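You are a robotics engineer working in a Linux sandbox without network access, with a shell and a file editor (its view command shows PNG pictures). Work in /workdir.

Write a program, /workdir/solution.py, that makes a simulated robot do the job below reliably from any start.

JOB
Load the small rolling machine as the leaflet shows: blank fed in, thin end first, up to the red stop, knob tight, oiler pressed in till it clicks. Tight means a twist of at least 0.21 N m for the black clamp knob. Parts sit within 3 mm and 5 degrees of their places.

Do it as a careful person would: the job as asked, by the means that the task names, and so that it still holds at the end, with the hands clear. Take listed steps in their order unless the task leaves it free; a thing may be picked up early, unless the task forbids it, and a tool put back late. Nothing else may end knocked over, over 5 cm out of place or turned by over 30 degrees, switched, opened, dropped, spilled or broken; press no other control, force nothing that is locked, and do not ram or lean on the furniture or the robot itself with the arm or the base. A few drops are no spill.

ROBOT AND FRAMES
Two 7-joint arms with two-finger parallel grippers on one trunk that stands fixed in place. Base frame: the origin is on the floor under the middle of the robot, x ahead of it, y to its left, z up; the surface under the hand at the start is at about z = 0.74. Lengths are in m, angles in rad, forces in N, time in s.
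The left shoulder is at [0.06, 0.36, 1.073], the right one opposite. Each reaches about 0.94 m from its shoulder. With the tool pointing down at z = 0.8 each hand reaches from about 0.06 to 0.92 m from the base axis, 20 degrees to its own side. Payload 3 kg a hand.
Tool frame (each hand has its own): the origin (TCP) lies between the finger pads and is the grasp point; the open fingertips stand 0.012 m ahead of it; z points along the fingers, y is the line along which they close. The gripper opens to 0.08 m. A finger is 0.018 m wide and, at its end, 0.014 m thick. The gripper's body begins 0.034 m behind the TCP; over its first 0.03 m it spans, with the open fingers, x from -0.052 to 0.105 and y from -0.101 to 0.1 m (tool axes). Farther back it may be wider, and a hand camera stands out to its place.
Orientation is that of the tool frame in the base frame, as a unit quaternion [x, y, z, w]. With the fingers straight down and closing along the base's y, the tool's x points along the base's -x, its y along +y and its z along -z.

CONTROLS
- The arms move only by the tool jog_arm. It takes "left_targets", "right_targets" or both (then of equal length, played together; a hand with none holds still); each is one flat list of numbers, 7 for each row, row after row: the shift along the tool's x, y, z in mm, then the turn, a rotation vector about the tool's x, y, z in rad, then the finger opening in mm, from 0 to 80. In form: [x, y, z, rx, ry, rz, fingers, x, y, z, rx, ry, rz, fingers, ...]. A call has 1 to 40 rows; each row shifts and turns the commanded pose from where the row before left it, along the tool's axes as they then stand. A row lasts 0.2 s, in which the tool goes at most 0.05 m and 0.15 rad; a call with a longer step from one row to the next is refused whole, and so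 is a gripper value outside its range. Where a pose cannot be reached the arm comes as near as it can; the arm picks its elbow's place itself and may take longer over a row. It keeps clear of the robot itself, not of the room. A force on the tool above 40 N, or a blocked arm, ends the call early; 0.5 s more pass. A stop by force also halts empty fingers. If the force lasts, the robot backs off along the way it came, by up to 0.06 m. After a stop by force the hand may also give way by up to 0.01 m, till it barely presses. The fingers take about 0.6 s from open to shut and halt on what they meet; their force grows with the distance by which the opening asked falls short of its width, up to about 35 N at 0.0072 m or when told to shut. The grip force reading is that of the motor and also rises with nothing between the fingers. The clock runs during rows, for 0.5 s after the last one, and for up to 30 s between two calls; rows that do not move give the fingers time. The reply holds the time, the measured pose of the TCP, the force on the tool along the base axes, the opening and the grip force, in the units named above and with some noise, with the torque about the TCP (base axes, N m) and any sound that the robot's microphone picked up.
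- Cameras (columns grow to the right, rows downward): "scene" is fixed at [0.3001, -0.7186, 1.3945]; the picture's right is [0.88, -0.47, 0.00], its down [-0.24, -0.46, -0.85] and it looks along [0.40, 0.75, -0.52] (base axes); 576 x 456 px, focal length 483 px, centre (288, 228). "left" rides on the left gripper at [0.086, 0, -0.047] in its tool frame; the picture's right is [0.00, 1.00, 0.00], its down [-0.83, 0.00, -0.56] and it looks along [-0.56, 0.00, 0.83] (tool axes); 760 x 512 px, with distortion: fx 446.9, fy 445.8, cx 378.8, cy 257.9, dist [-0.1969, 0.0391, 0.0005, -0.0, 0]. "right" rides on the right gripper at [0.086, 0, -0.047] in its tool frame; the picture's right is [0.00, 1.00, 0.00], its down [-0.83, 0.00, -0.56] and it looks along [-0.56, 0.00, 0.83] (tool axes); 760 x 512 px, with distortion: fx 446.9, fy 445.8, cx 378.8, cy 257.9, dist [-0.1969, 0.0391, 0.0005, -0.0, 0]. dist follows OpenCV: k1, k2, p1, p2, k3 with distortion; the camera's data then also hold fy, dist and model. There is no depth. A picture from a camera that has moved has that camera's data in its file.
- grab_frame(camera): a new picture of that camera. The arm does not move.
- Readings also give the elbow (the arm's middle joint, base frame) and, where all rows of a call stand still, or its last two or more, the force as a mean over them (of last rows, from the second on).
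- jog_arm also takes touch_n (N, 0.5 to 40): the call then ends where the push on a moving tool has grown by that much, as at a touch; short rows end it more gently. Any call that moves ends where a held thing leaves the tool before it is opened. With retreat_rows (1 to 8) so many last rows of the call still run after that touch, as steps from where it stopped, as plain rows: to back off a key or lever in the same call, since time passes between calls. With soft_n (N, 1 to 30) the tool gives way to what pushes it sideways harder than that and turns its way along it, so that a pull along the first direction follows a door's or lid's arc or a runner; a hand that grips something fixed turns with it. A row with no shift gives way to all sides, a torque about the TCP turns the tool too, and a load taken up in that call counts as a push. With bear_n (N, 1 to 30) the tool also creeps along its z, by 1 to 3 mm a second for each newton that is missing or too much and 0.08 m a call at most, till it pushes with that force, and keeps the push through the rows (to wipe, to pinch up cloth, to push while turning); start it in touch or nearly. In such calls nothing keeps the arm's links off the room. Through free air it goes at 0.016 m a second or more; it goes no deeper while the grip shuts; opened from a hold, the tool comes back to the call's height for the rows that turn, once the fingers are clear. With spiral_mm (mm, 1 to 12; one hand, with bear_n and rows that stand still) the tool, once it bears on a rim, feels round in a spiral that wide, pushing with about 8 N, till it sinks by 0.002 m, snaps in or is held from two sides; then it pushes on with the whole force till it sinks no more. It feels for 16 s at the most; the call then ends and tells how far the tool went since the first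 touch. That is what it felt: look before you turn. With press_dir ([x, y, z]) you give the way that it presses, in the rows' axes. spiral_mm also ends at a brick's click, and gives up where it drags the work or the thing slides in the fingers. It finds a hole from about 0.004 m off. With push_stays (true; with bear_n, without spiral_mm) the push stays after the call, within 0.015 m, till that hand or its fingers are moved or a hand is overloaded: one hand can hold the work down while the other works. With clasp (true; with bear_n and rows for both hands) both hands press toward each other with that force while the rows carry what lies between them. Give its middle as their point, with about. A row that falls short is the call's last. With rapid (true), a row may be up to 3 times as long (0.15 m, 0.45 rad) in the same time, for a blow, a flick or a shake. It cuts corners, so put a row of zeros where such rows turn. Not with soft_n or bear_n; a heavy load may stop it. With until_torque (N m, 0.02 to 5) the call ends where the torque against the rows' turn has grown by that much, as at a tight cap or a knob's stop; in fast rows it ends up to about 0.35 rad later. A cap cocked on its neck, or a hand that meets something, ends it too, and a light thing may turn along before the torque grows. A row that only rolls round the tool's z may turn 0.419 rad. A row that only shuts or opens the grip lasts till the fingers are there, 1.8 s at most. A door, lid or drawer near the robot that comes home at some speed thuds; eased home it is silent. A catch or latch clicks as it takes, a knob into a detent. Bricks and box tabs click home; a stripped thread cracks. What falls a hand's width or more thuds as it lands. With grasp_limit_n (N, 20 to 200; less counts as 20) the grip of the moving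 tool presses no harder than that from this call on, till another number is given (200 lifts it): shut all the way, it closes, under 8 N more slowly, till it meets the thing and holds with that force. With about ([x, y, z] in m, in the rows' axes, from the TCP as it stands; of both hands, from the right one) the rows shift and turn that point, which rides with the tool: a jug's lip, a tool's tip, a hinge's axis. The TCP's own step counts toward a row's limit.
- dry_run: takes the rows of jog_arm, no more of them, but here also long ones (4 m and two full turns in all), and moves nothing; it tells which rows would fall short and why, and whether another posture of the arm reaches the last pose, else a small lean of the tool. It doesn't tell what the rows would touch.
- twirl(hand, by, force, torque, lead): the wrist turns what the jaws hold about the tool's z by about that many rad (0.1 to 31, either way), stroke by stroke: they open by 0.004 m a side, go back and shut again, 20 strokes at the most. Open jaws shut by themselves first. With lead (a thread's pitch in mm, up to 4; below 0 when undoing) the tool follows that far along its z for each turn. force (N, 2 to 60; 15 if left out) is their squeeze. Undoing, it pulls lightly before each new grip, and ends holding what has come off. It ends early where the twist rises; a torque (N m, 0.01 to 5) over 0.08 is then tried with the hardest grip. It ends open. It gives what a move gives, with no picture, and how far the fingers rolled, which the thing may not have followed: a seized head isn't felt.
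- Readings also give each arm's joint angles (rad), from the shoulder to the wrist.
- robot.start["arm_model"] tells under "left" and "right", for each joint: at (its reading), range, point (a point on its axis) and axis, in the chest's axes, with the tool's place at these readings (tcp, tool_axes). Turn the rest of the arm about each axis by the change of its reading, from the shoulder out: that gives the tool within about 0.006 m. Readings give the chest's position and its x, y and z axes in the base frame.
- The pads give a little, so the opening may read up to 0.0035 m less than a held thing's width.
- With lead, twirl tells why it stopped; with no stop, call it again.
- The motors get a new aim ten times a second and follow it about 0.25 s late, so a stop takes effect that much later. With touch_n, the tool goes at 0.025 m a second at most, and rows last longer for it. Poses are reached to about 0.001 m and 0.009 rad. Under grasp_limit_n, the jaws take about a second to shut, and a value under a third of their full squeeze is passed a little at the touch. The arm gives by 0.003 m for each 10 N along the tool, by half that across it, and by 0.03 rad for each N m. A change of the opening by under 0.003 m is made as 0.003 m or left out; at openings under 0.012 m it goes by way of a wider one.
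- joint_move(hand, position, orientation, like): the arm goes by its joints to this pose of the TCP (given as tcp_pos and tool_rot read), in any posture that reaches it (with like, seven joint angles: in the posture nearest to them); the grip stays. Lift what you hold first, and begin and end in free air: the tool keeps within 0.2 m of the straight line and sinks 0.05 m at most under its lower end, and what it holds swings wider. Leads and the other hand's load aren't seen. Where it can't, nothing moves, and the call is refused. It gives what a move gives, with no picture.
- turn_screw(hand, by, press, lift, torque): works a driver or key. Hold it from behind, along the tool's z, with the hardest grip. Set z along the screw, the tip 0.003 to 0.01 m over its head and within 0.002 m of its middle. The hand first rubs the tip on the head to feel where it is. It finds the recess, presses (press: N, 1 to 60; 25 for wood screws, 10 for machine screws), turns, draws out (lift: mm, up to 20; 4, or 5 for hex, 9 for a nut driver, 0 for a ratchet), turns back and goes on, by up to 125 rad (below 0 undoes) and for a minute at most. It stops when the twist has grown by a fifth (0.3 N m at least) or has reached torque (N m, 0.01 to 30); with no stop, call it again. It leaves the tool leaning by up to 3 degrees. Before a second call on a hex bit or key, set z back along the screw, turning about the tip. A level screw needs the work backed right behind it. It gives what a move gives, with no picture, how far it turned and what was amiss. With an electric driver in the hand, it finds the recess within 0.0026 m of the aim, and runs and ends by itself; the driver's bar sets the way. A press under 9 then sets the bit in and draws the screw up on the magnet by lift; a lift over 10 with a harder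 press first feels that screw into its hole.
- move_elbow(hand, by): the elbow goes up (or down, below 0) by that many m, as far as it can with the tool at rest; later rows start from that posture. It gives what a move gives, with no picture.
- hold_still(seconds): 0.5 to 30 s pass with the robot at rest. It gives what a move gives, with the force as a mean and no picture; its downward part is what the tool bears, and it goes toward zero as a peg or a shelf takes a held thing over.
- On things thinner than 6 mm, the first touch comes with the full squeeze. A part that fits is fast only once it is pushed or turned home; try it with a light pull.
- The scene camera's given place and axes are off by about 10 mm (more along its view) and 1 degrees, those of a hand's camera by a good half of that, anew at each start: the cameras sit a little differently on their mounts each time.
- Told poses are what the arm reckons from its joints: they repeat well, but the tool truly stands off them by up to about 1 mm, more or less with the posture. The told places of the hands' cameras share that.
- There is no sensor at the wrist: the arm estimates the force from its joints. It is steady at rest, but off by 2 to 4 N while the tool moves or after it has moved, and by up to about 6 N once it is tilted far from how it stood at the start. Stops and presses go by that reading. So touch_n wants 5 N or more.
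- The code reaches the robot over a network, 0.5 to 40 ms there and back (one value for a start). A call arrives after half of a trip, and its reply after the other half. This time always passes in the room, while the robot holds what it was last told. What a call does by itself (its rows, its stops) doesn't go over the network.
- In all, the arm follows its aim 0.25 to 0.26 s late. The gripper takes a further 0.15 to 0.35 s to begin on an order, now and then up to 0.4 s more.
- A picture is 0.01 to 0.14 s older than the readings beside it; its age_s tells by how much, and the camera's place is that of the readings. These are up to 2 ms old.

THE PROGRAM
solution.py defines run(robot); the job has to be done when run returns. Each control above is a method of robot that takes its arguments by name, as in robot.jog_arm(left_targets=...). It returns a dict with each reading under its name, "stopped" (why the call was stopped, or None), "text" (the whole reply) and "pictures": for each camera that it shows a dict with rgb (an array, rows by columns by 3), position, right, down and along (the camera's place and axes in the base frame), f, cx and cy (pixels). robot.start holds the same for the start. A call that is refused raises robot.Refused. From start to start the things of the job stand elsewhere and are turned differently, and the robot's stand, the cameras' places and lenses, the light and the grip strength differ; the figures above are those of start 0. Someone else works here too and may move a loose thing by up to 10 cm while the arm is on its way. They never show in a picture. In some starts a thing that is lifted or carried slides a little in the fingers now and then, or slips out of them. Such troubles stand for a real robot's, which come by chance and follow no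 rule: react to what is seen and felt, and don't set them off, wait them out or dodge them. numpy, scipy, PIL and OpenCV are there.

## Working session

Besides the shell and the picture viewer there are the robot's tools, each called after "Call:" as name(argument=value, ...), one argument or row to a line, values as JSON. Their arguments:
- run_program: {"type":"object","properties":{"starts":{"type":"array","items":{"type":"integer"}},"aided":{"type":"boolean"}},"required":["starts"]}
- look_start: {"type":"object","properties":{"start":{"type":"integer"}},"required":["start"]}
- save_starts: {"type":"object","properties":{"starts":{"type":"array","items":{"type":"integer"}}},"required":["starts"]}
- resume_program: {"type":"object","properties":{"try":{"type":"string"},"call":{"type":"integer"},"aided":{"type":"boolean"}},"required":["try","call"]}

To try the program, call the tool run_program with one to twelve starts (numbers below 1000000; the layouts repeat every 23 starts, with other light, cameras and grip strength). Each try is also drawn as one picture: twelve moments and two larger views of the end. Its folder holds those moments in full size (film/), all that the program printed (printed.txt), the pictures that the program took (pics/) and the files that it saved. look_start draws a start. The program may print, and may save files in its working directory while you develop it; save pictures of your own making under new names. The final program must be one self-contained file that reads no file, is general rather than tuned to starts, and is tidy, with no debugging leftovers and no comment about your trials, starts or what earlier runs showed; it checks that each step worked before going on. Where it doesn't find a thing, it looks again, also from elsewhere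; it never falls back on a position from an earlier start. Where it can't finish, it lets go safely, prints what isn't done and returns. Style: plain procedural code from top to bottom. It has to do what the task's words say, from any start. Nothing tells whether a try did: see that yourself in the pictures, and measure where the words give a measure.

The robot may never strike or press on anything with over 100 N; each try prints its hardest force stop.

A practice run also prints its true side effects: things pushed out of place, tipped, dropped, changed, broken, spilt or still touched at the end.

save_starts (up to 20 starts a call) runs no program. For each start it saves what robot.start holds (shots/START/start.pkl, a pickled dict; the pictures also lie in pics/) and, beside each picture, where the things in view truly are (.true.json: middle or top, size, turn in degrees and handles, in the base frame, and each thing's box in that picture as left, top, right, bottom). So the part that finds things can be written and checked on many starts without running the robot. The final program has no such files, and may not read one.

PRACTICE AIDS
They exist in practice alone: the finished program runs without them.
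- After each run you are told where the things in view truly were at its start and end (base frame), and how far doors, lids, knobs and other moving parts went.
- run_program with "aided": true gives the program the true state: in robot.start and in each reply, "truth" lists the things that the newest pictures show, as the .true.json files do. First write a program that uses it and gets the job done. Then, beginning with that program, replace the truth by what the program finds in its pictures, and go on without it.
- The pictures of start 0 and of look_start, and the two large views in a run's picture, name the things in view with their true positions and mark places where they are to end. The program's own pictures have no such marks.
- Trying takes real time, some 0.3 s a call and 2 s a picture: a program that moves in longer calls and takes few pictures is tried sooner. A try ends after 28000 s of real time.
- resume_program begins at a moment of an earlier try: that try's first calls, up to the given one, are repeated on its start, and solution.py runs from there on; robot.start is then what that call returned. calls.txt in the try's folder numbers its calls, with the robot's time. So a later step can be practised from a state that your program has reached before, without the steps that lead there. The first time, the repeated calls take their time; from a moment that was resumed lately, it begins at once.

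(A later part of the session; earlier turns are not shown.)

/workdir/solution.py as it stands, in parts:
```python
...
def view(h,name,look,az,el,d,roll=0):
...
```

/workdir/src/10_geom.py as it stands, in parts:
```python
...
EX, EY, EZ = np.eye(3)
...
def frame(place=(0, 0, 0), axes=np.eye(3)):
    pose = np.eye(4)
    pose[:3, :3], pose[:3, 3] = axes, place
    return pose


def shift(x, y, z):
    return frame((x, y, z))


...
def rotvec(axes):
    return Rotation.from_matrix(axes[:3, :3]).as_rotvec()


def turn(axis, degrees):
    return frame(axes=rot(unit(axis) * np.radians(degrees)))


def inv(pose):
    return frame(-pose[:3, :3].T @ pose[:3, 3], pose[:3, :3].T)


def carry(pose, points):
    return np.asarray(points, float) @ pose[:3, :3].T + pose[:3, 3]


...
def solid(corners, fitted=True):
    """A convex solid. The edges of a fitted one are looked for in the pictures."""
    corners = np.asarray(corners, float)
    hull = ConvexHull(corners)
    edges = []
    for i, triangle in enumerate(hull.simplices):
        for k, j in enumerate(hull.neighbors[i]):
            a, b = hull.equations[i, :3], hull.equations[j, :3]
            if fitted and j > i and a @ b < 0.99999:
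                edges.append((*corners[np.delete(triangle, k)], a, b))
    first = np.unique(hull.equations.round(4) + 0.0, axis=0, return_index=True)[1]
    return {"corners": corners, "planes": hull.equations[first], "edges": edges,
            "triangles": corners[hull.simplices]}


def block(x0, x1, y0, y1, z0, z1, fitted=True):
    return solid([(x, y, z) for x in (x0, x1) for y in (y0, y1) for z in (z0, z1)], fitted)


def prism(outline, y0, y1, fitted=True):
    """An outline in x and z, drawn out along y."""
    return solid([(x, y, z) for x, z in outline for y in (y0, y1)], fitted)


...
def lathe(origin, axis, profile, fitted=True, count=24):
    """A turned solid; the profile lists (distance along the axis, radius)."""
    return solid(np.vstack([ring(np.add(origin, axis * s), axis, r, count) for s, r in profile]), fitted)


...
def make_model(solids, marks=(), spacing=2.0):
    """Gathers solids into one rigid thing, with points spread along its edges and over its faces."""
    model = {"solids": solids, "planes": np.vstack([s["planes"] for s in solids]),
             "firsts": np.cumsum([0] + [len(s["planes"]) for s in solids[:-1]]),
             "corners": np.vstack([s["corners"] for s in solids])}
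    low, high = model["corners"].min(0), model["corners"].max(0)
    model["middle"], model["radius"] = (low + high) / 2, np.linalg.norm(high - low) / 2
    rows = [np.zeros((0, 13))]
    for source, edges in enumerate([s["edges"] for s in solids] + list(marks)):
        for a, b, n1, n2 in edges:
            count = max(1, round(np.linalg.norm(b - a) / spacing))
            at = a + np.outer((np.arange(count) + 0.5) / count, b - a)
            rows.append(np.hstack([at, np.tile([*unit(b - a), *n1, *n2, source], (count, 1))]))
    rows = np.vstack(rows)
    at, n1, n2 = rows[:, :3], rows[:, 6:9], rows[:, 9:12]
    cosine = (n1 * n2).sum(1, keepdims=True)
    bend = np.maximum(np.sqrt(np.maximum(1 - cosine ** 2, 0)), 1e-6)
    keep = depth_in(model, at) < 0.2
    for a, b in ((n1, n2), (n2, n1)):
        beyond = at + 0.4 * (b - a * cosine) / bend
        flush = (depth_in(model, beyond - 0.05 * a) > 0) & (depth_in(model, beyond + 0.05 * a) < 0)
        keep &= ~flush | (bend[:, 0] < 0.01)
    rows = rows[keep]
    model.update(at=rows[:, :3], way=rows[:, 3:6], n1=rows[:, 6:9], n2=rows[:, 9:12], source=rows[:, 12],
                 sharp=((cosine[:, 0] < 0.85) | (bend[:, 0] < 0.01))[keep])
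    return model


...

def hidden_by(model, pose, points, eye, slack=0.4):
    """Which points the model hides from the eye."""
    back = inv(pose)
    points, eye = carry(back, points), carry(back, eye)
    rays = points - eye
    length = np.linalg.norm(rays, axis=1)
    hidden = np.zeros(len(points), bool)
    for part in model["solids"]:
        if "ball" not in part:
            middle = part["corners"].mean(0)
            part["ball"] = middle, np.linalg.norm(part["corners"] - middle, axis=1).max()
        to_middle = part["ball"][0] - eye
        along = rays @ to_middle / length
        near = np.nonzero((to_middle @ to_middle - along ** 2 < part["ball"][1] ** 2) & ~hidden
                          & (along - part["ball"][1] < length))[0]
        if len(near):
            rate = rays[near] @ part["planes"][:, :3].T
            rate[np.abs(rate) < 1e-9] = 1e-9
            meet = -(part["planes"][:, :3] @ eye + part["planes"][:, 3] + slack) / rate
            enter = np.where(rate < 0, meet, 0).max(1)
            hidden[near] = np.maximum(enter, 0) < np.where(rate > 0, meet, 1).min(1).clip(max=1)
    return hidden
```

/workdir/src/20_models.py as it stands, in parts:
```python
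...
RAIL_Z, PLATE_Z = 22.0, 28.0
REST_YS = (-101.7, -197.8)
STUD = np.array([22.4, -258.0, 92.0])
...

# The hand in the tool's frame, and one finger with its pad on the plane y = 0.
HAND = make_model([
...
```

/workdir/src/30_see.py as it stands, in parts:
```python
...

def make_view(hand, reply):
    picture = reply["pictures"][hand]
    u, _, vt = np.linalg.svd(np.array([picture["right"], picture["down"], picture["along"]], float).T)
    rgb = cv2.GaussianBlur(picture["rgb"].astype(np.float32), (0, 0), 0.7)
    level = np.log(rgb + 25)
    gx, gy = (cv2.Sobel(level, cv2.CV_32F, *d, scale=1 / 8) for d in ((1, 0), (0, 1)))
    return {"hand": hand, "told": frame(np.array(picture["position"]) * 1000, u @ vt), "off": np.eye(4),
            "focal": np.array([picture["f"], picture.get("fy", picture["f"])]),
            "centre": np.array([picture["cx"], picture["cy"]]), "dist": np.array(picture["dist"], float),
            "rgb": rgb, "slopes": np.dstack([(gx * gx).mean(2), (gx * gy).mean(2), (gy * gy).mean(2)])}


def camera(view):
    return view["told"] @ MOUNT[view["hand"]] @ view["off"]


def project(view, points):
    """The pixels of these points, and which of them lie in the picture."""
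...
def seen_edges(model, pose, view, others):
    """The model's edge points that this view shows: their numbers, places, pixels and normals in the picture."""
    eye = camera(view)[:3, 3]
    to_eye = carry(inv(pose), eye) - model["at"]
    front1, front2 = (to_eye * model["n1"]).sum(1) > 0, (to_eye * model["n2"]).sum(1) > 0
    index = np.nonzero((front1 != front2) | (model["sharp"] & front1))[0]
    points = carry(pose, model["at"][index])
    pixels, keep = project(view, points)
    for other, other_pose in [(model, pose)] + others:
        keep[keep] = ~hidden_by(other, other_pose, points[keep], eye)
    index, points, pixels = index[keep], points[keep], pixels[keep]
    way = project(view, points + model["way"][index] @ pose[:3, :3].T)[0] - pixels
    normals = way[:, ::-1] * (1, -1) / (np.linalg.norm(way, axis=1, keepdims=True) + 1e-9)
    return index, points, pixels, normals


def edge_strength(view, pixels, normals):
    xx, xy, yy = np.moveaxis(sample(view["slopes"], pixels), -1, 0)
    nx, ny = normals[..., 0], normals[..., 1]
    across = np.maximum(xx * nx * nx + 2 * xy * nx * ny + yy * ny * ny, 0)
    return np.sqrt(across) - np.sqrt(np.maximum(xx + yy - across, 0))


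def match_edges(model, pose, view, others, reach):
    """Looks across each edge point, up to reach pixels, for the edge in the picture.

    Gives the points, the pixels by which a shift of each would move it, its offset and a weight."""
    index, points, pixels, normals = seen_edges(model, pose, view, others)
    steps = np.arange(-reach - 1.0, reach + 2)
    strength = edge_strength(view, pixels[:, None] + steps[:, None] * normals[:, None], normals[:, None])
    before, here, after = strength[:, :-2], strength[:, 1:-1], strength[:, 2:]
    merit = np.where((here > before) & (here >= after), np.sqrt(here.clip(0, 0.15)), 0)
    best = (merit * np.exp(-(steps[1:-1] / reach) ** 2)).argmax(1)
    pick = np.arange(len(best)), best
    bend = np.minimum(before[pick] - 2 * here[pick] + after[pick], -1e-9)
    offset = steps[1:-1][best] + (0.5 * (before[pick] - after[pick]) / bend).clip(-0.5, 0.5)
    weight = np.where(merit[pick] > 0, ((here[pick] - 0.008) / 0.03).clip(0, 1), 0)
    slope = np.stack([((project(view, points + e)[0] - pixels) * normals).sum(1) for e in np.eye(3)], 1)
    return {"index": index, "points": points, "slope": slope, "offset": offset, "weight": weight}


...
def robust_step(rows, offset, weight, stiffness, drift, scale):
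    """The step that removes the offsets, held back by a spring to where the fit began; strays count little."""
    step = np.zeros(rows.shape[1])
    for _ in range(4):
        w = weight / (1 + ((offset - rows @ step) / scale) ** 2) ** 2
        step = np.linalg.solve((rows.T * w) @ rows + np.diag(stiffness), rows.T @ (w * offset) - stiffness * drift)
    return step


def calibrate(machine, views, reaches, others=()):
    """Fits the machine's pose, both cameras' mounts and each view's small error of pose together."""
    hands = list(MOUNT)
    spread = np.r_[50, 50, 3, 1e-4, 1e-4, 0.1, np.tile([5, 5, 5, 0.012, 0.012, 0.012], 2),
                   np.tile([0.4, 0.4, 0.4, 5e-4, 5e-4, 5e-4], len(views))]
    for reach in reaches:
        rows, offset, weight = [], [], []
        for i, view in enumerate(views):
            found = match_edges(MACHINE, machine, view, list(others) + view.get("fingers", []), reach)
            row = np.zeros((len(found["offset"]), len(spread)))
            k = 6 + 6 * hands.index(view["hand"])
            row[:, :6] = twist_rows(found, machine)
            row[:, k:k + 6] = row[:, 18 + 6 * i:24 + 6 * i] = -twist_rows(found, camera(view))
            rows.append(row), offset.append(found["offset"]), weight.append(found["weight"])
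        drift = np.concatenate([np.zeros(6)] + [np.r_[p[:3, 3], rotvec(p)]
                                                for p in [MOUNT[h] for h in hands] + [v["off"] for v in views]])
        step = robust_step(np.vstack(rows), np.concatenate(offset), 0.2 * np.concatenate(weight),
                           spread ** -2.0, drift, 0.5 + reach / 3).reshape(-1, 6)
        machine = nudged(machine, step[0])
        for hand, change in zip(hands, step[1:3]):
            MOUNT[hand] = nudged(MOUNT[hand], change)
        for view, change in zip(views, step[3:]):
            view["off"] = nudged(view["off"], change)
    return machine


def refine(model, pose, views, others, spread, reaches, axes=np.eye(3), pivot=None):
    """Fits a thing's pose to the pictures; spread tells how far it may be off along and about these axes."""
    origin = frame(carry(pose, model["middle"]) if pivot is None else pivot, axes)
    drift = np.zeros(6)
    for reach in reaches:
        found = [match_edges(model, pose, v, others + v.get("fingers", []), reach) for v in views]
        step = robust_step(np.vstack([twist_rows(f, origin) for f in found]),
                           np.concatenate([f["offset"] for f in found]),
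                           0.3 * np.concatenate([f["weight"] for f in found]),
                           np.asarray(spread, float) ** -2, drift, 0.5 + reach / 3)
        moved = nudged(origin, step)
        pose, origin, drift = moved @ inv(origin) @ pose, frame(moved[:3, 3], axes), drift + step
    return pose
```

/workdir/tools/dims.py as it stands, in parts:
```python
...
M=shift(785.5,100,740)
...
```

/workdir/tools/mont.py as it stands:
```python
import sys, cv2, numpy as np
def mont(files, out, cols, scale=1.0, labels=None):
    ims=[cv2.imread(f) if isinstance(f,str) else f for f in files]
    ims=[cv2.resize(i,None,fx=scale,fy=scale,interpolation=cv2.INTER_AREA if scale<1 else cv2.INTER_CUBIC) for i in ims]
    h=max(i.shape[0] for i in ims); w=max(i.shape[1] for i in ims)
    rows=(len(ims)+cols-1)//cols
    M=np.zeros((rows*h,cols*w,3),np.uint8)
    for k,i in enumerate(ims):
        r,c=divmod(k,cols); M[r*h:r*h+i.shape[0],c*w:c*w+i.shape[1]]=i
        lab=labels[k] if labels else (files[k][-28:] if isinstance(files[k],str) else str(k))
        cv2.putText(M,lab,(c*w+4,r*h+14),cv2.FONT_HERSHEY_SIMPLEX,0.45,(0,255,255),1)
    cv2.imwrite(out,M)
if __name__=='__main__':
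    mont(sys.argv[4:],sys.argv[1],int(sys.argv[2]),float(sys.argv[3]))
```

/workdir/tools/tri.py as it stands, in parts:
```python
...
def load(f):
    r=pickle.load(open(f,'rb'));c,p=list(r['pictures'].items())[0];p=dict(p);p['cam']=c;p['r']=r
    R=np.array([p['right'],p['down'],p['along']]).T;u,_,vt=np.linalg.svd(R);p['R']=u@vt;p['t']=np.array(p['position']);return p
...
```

View /workdir/view/o.png

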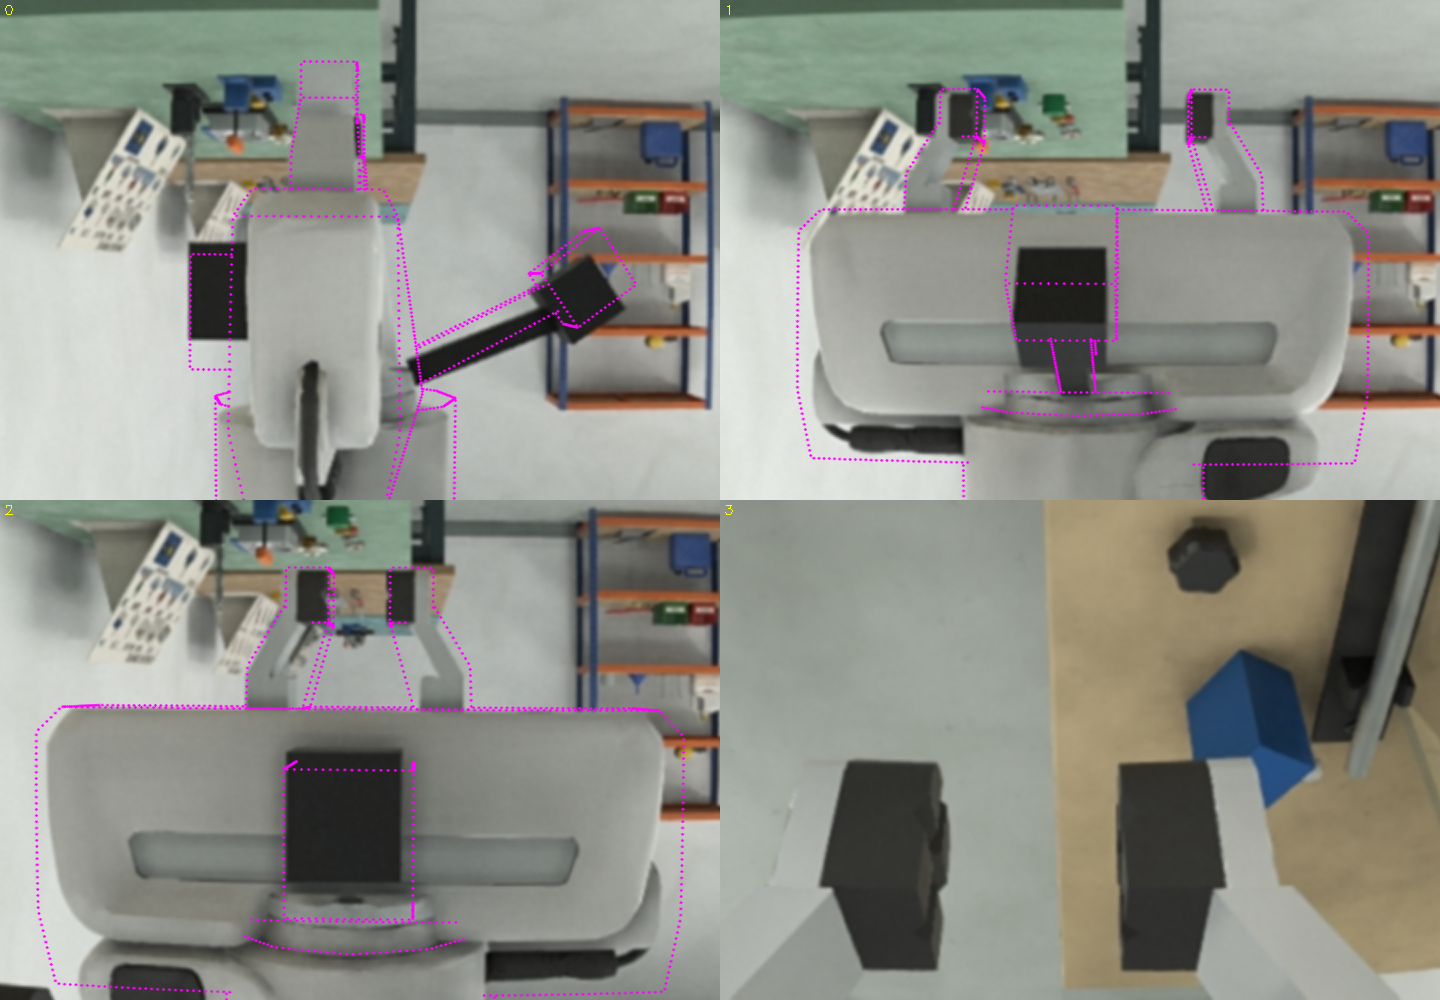

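```bash
cd /workdir
python3 - <<'E'
s=open('/workdir/src/20_models.py').read()
i=s.index('# The hand in')
s=s[:i]+'''LEAFLET = make_model([prism([(0, 0), (0, 3), (189, 265), (193, 265), (193, 0)], -210, 210)], spacing=5.0)

# The hand in the tool's frame, and one finger with its pad on the plane y = 0.
HAND = make_model([
    solid([(x * a, y * b, z) for a in (-1, 1) for b in (-1, 1)
           for x, y, z in ((17, 95, -34), (20, 101, -42), (21, 102, -100), (32, 32, -98), (16, 100, -126))], False),
    block(-52, -20, -17, 17, -83, -45, False),
    prism([(74, -56), (94, -44), (107, -66), (88, -80)], -14, 14, False),
    prism([(86, -58), (90, -70), (28, -100), (24, -88)], -6, 6, False),
    lathe((0, 0, 0), EZ, [(-150, 78), (-106, 78)], False, 12),
])
FINGER = make_model([
    block(-9, 9, 0, 14, -6, 12, False),
    solid([(x * a, y, z) for a in (-1, 1)
           for x, y, z in ((9, 0, -6), (9, 14, 0), (10.5, 8, -22), (10.5, 26, -20), (10.5, 8, -34), (10.5, 26.5, -34))], False),
])
FINGER["slack"] = -1.5

'''
open('/workdir/src/20_models.py','w').write(s)
s=open('/workdir/src/10_geom.py').read()
s=s.replace("def hidden_by(model, pose, points, eye, slack=0.4):","def hidden_by(model, pose, points, eye):").replace('+ slack) / rate','+ model["slack"]) / rate')
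s=s.replace('''"corners": np.vstack([s["corners"] for s in solids])}''','''"corners": np.vstack([s["corners"] for s in solids]), "slack": 0.4}''')
s=s.replace('''        if "ball" not in part:
            middle = part["corners"].mean(0)
            part["ball"] = middle, np.linalg.norm(part["corners"] - middle, axis=1).max()
        to_middle = part["ball"][0] - eye''','''        to_middle = part["middle"] - eye''').replace('part["ball"][1]','part["radius"]')
s=s.replace('''            "triangles": corners[hull.simplices]}''','''            "triangles": corners[hull.simplices], "middle": corners.mean(0),
            "radius": np.linalg.norm(corners - corners.mean(0), axis=1).max() + 2}''')
open('/workdir/src/10_geom.py','w').write(s)
s=open('/workdir/src/30_see.py').read()
s=s.replace('''def make_view(hand, reply):
    picture = reply["pictures"][hand]
''','''def make_view(hand, picture, tool, opening):
    """A hand camera's picture with its place, the fingers that hide a part of it, and its colour slopes."""
''')
s=s.replace('''"rgb": rgb, "slopes"''','''"tool": tool, "fingers": [(FINGER, tool @ turn(EZ, a) @ shift(0, opening / 2, 0)) for a in (0, 180)],
            "rgb": rgb, "slopes"''')
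s=s.replace('[(model, pose)] + others:','[(model, pose)] + view["fingers"] + others:').replace('list(others) + view.get("fingers", [])','[]').replace('others + v.get("fingers", [])','others').replace("def calibrate(machine, views, reaches, others=()):","def calibrate(machine, views, passes, others):")
s=s.replace('''def match_edges(model, pose, view, others, reach):
    """Looks across each edge point, up to reach pixels, for the edge in the picture.

    Gives the points, the pixels by which a shift of each would move it, its offset and a weight."""
    index, points, pixels, normals = seen_edges(model, pose, view, others)
    steps = np.arange(-reach - 1.0, reach + 2)
    strength = edge_strength(view, pixels[:, None] + steps[:, None] * normals[:, None], normals[:, None])
''','''def best_slide(view, pixels, normals, slide):
    """The shift of a whole outline, up to slide pixels, that lays most of it on edges."""
    pixels, normals = pixels[::len(pixels) // 400 + 1], normals[::len(pixels) // 400 + 1]
    steps = np.arange(-slide, slide + 1.0)
    strength = edge_strength(view, pixels[:, None] + steps[:, None] * normals[:, None], normals[:, None])
    strength = ndimage.gaussian_filter1d(strength.clip(0, 0.08), 1.0, axis=1)
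    shifts = np.stack(np.meshgrid(steps, steps), -1).reshape(-1, 2)
    shifts = shifts[np.linalg.norm(shifts, axis=1) <= slide]
    gain = strength[np.arange(len(pixels)), np.round(shifts @ normals.T).astype(int) + slide].sum(1)
    return shifts[(gain * (1 - 0.1 * np.linalg.norm(shifts, axis=1) / slide)).argmax()]


def match_edges(model, pose, view, others, reach, slide=0):
    """Looks across each edge point, up to reach pixels, for the edge in the picture.

    Gives the points, the pixels by which a shift of each would move it, its offset and a weight."""
    index, points, pixels, normals = seen_edges(model, pose, view, others)
    slid = best_slide(view, pixels, normals, slide) if slide and len(index) else np.zeros(2)
    steps = np.arange(-reach - 1.0, reach + 2)
    strength = edge_strength(view, (pixels + slid)[:, None] + steps[:, None] * normals[:, None], normals[:, None])
''')
s=s.replace("offset = steps[1:-1][best] + (0.5","offset = normals @ slid + steps[1:-1][best] + (0.5")
s=s.replace('''    for reach in reaches:
        rows, offset, weight = [], [], []''','''    for reach, slide in passes:
        rows, offset, weight = [], [], []''').replace("view, [], reach)","view, others, reach, slide)")
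s=s.replace('''    step = np.zeros(rows.shape[1])
    for _ in range(4):
        w = weight / (1 + ((offset - rows @ step) / scale) ** 2) ** 2
''','''    step = np.zeros(rows.shape[1])
    for ease in (8, 3, 1.5, 1, 1):
        w = weight / (1 + ((offset - rows @ step) / (scale * ease)) ** 2) ** 2
''')
s=s.replace("def refine(model, pose, views, others, spread, reaches,","def refine(model, pose, views, others, spread, passes,").replace('''    for reach in reaches:
        found = [match_edges(model, pose, v, others, reach) for v in views]''','''    for reach, slide in passes:
        found = [match_edges(model, pose, v, others, reach, slide) for v in views]''')
s+='''def edge_support(model, pose, views, others):
    """The share of the model's visible edges that the pictures bear out, and how many points were in view."""
    found = [match_edges(model, pose, v, others, 2) for v in views]
    good = np.concatenate([f["weight"] * np.exp(-(f["offset"] / 1.2) ** 2) for f in found])
    return good.sum() / max(len(good), 1), len(good)


# ---------------------------------------------------------------- colours

BENCH_TINT = {}                       # the bench's colour in each camera, against which all others are judged
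CELL = 4.0
PLAN_X, PLAN_Y = np.arange(440, 1090, CELL), np.arange(-780, 660, CELL)
PLAN = np.stack(np.meshgrid(PLAN_X, PLAN_Y, indexing="ij"), -1)


def outline_mask(view, things, grow):
    """The pixels that these things cover."""
    mask = np.zeros(view["rgb"].shape[:2], np.uint8)
    for model, pose in things:
        for part in model["solids"]:
            corners = carry(pose, part["corners"])
            if len(corners) <= 12:
                share = np.linspace(0, 1, 7)[:, None, None, None]
                corners = (corners * share + corners[:, None] * (1 - share)).reshape(-1, 3)
            corners = corners[carry(inv(camera(view)), corners)[:, 2] > 10]
            if len(corners) > 2:
                cv2.fillConvexPoly(mask, cv2.convexHull(project(view, corners)[0].round().astype(np.int32)), 1)
    return cv2.dilate(mask, np.ones((2 * grow + 1,) * 2, np.uint8)) > 0


def colours(view):
    """For each colour of the job, where the picture shows it."""
    if "colours" not in view:
        level = np.log(view["rgb"] + 6)
        tint = np.dstack([level[..., 0] - level[..., 1], level[..., 0] - level[..., 2]])
        free = ~outline_mask(view, view["fingers"], 12)
        if view["hand"] not in BENCH_TINT:
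            lit = tint[free & (level[..., 1] > np.percentile(level[..., 1], 30)) & (tint[..., 0] > -0.1)]
            BENCH_TINT[view["hand"]] = np.median(lit[lit[:, 1] > np.percentile(lit[:, 1], 80)], axis=0)
        rg, rb = np.moveaxis(tint - BENCH_TINT[view["hand"]], -1, 0)
        bench = (np.abs(rg) < 0.07) & (np.abs(rb) < 0.15)
        light = level[..., 1] - np.median(level[..., 1][bench] if bench.mean() > 0.02 else level[..., 1])
        red = rg > 0.62
        green = (rg < -0.35) & (rb - rg > -0.12)
        blue = (rb < -0.85) & (rb - rg < -0.4)
        plain = (rb < -0.17) & ~green & ~blue
        view["free"] = free
        view["colours"] = {"red": red, "green": green, "blue": blue, "bench": bench,
                           "gold": ((rb > 0.25) | (rg > 0.14)) & ~red,
                           "black": plain & (light < -0.55), "grey": plain & (light > -0.7)}
    return view["colours"]


def colour_votes(view, colour, points, blind=None):
    """For each point whether the picture shows that colour there, and whether it can tell."""
    shown = colours(view)[colour]
    pixels, counts = project(view, points)
    column, row = np.moveaxis(np.where(counts[..., None], pixels, 0).round().astype(int), -1, 0)
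    counts &= view["free"][row, column] if blind is None else (view["free"] & ~blind)[row, column]
    return shown[row, column] & counts, counts


def plan_view(views, colour, heights, blinds=None):
    """Over the bench, the share of the pictures that show that colour at these heights."""
    points = np.dstack([PLAN, np.broadcast_to(heights, PLAN.shape[:2])])
    votes = [colour_votes(v, colour, points, b) for v, b in zip(views, blinds or [None] * len(views))]
    return (np.sum([v[0] for v in votes], 0) / (np.sum([v[1] for v in votes], 0) + 0.3)).astype(np.float32)


def best_overlay(patches, yaws, z):
    """Where a pattern of rectangles, each on its plan view and with its weight, fits best: the score and the pose."""
    size = int(max(np.abs(box).max() for _, box, _ in patches) * 1.2 / CELL) + 2
    x, y = np.meshgrid(*[np.arange(-size, size + 1) * CELL] * 2, indexing="ij")
    best = -np.inf, None
    for yaw in yaws:
        c, s = np.cos(np.radians(yaw)), np.sin(np.radians(yaw))
        u, v = c * x + s * y, c * y - s * x
        score = 0
        for plan, (x0, x1, y0, y1), weight in patches:
            kernel = ((u >= x0) & (u <= x1) & (v >= y0) & (v <= y1)).astype(np.float32)
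            score = score + cv2.filter2D(plan, -1, kernel * weight / kernel.sum(), borderType=cv2.BORDER_CONSTANT)
        if score.max() > best[0]:
            best = score.max(), shift(*PLAN[np.unravel_index(score.argmax(), score.shape)], z) @ turn(EZ, yaw)
    return best


def spot_machine(views, bench_z):
    """The machine by its pattern: a bright rail with dark pockets, the dark lid and the black rack beside it."""
    grey, black = (plan_view(views, c, bench_z + RAIL_Z) for c in ("grey", "black"))
    low_bench, low_black = (plan_view(views, c, bench_z + 2) for c in ("bench", "black"))
    lid = plan_view(views, "black", bench_z + 123)
    return best_overlay([(grey, (-30, 44, -180, -120), 0.2), (grey, (-92, -60, -20, 10), 0.1),
                         *[(black, (-18, 18, y - 10, y + 10), 0.1) for y in (*REST_YS, STUD[1])],
                         (lid, (-88, 88, 120, 205), 0.15), (low_black, (-120, -80, -365, -75), 0.1),
                         (low_black, (-178, -132, 20, 125), 0.1), (low_bench, (-30, 44, -335, -315), 0.05)],
                        range(-12, 13, 3), bench_z)


'''
open('/workdir/src/30_see.py','w').write(s)
E
cat > tools/lib.py <<'E'
import sys,pickle,glob,json,time,os
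exec(compile(''.join(open(f).read() for f in sorted(glob.glob('/workdir/src/*.py'))),'/tmp/all.py','exec'))
open('/tmp/all.py','w').write(''.join(open(f).read() for f in sorted(glob.glob('/workdir/src/*.py'))))
sys.path.insert(0,'/workdir/tools')
from mont import mont
np.set_printoptions(suppress=True,precision=2,linewidth=190)
def truth(s):
    T={}
    for c in ['scene','left','right']:
        for t in json.load(open(f'/workdir/shots/{s%23}/pics/000_{c}.true.json'))['things']: T[(t['name'],tuple(t['centre']))]=t
    return list(T.values())
def start_views(s):
    d=pickle.load(open(f'/workdir/shots/{s}/start.pkl','rb'))
    return [make_view(h,d['pictures'][h],frame(np.array(d[h+'_tcp_pos'])*1000,Rotation.from_quat(d[h+'_tool_rot']).as_matrix()),80) for h in('left','right')]
def overlay(v,things,z=1,box=None):
    im=cv2.resize(v['rgb'].clip(0,255).astype(np.uint8)[:,:,::-1],None,fx=z,fy=z,interpolation=cv2.INTER_CUBIC)
    for k,(m,p) in enumerate(things):
        _,_,px,n=seen_edges(m,p,v,things[:k]+things[k+1:])
        for a in px: cv2.circle(im,tuple(np.round(((a+0.5)*z-0.5)*16).astype(int)),10,(255,0,255),-1,cv2.LINE_AA,4)
    if box is not None: im=im[max(0,box[1]*z):box[3]*z,max(0,box[0]*z):box[2]*z]
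    return im
def classim(v):
    c=colours(v);im=np.zeros(v['rgb'].shape,np.uint8);im[:]=(255,0,255)
    for k,col in dict(bench=(120,170,190),grey=(200,200,200),black=(0,0,0),gold=(0,220,255),red=(0,0,255),green=(0,200,0),blue=(255,0,0)).items(): im[c[k]]=col
    im[~v['free']]//=2
    return im
E
cat > /tmp/a.py <<'E'
exec(open('/workdir/tools/lib.py').read())
ims=[]
for s in range(23):
    BENCH_TINT.clear();vs=start_views(s);t=time.time();sc,M=spot_machine(vs,740)
    b=[t for t in truth(s) if 'blank' in t['name']][0]
    print(s,round(float(sc),2),M[:2,3],np.degrees(rotvec(M))[2].round(),np.array(b['centre'][:2])*1000+(100,220),BENCH_TINT,round(time.time()-t,1))
    if s in(1,7,13,21): ims+=[classim(v) for v in vs]
mont(ims,'/workdir/view/o.png',4,0.6)
E
python3 /tmp/a.py
```

```text
0 0.77 [792. 140.] 0.0 [785. 150.] {'left': array([0.08, 0.31], dtype=float32), 'right': array([0.04, 0.24], dtype=float32)} 0.8
1 0.66 [824.  -4.] 0.0 [835.   0.] {'left': array([0.09, 0.33], dtype=float32), 'right': array([0.08, 0.31], dtype=float32)} 0.7
2 0.76 [780. 204.] 0.0 [785. 200.] {'left': array([0.1 , 0.36], dtype=float32), 'right': array([0.1 , 0.39], dtype=float32)} 0.8
3 0.67 [ 776. -196.] 0.0 [ 785. -200.] {'left': array([0.07, 0.34], dtype=float32), 'right': array([0.05, 0.3 ], dtype=float32)} 0.7
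4 0.72 [840. 144.] 0.0 [835. 150.] {'left': array([0.08, 0.33], dtype=float32), 'right': array([0.05, 0.29], dtype=float32)} 0.8
5 0.73 [776. 200.] 0.0 [785. 200.] {'left': array([0.07, 0.3 ], dtype=float32), 'right': array([0.06, 0.23], dtype=float32)} 0.7
6 0.64 [780.  -8.] 0.0 [785.   0.] {'left': array([0.06, 0.27], dtype=float32), 'right': array([0.09, 0.33], dtype=float32)} 0.7
7 0.76 [788. 100.] 0.0 [709.  32.] {'left': array([0.13, 0.47], dtype=float32), 'right': array([0.09, 0.38], dtype=float32)} 0.7
8 0.7 [780. 156.] 0.0 [785. 150.] {'left': array([0.07, 0.29], dtype=float32), 'right': array([0.07, 0.28], dtype=float32)} 0.7
9 0.71 [832. 148.] 3.0 [835. 150.] {'left': array([0.09, 0.3 ], dtype=float32), 'right': array([0.08, 0.33], dtype=float32)} 0.7
10 0.73 [788. 152.] 0.0 [785. 150.] {'left': array([0.07, 0.29], dtype=float32), 'right': array([0.07, 0.32], dtype=float32)} 0.6
11 0.77 [792.  96.] 0.0 [785. 100.] {'left': array([0.06, 0.32], dtype=float32), 'right': array([0.09, 0.36], dtype=float32)} 0.8
12 0.64 [788. 148.] 0.0 [785. 150.] {'left': array([0.09, 0.36], dtype=float32), 'right': array([0.09, 0.38], dtype=float32)} 0.8
13 0.72 [832. 144.] 0.0 [835. 150.] {'left': array([0.07, 0.28], dtype=float32), 'right': array([-0.06,  0.07], dtype=float32)} 0.7
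14 0.69 [792.  44.] 0.0 [785.  50.] {'left': array([0.09, 0.36], dtype=float32), 'right': array([0.12, 0.39], dtype=float32)} 0.5
15 0.75 [784.  60.] 0.0 [735. -58.] {'left': array([0.11, 0.35], dtype=float32), 'right': array([0.11, 0.35], dtype=float32)} 0.7
16 0.71 [836.  -8.] 0.0 [835.   0.] {'left': array([0.07, 0.29], dtype=float32), 'right': array([0.05, 0.25], dtype=float32)} 0.7
17 0.77 [788.  56.] 0.0 [785.  50.] {'left': array([0.07, 0.29], dtype=float32), 'right': array([0.08, 0.31], dtype=float32)} 0.7
18 0.69 [836.  92.] 0.0 [835. 100.] {'left': array([0.08, 0.31], dtype=float32), 'right': array([0.07, 0.27], dtype=float32)} 0.5
19 0.68 [784.  96.] 0.0 [785. 100.] {'left': array([0.09, 0.34], dtype=float32), 'right': array([0.09, 0.35], dtype=float32)} 0.6
20 0.66 [832.  -4.] 0.0 [835.   0.] {'left': array([0.09, 0.33], dtype=float32), 'right': array([0.06, 0.29], dtype=float32)} 0.5
21 0.71 [836.  52.] 0.0 [835.  50.] {'left': array([0.05, 0.22], dtype=float32), 'right': array([0.03, 0.17], dtype=float32)} 0.7
22 0.77 [780.  88.] 0.0 [660.  17.] {'left': array([0.09, 0.32], dtype=float32), 'right': array([0.06, 0.28], dtype=float32)} 0.7
```

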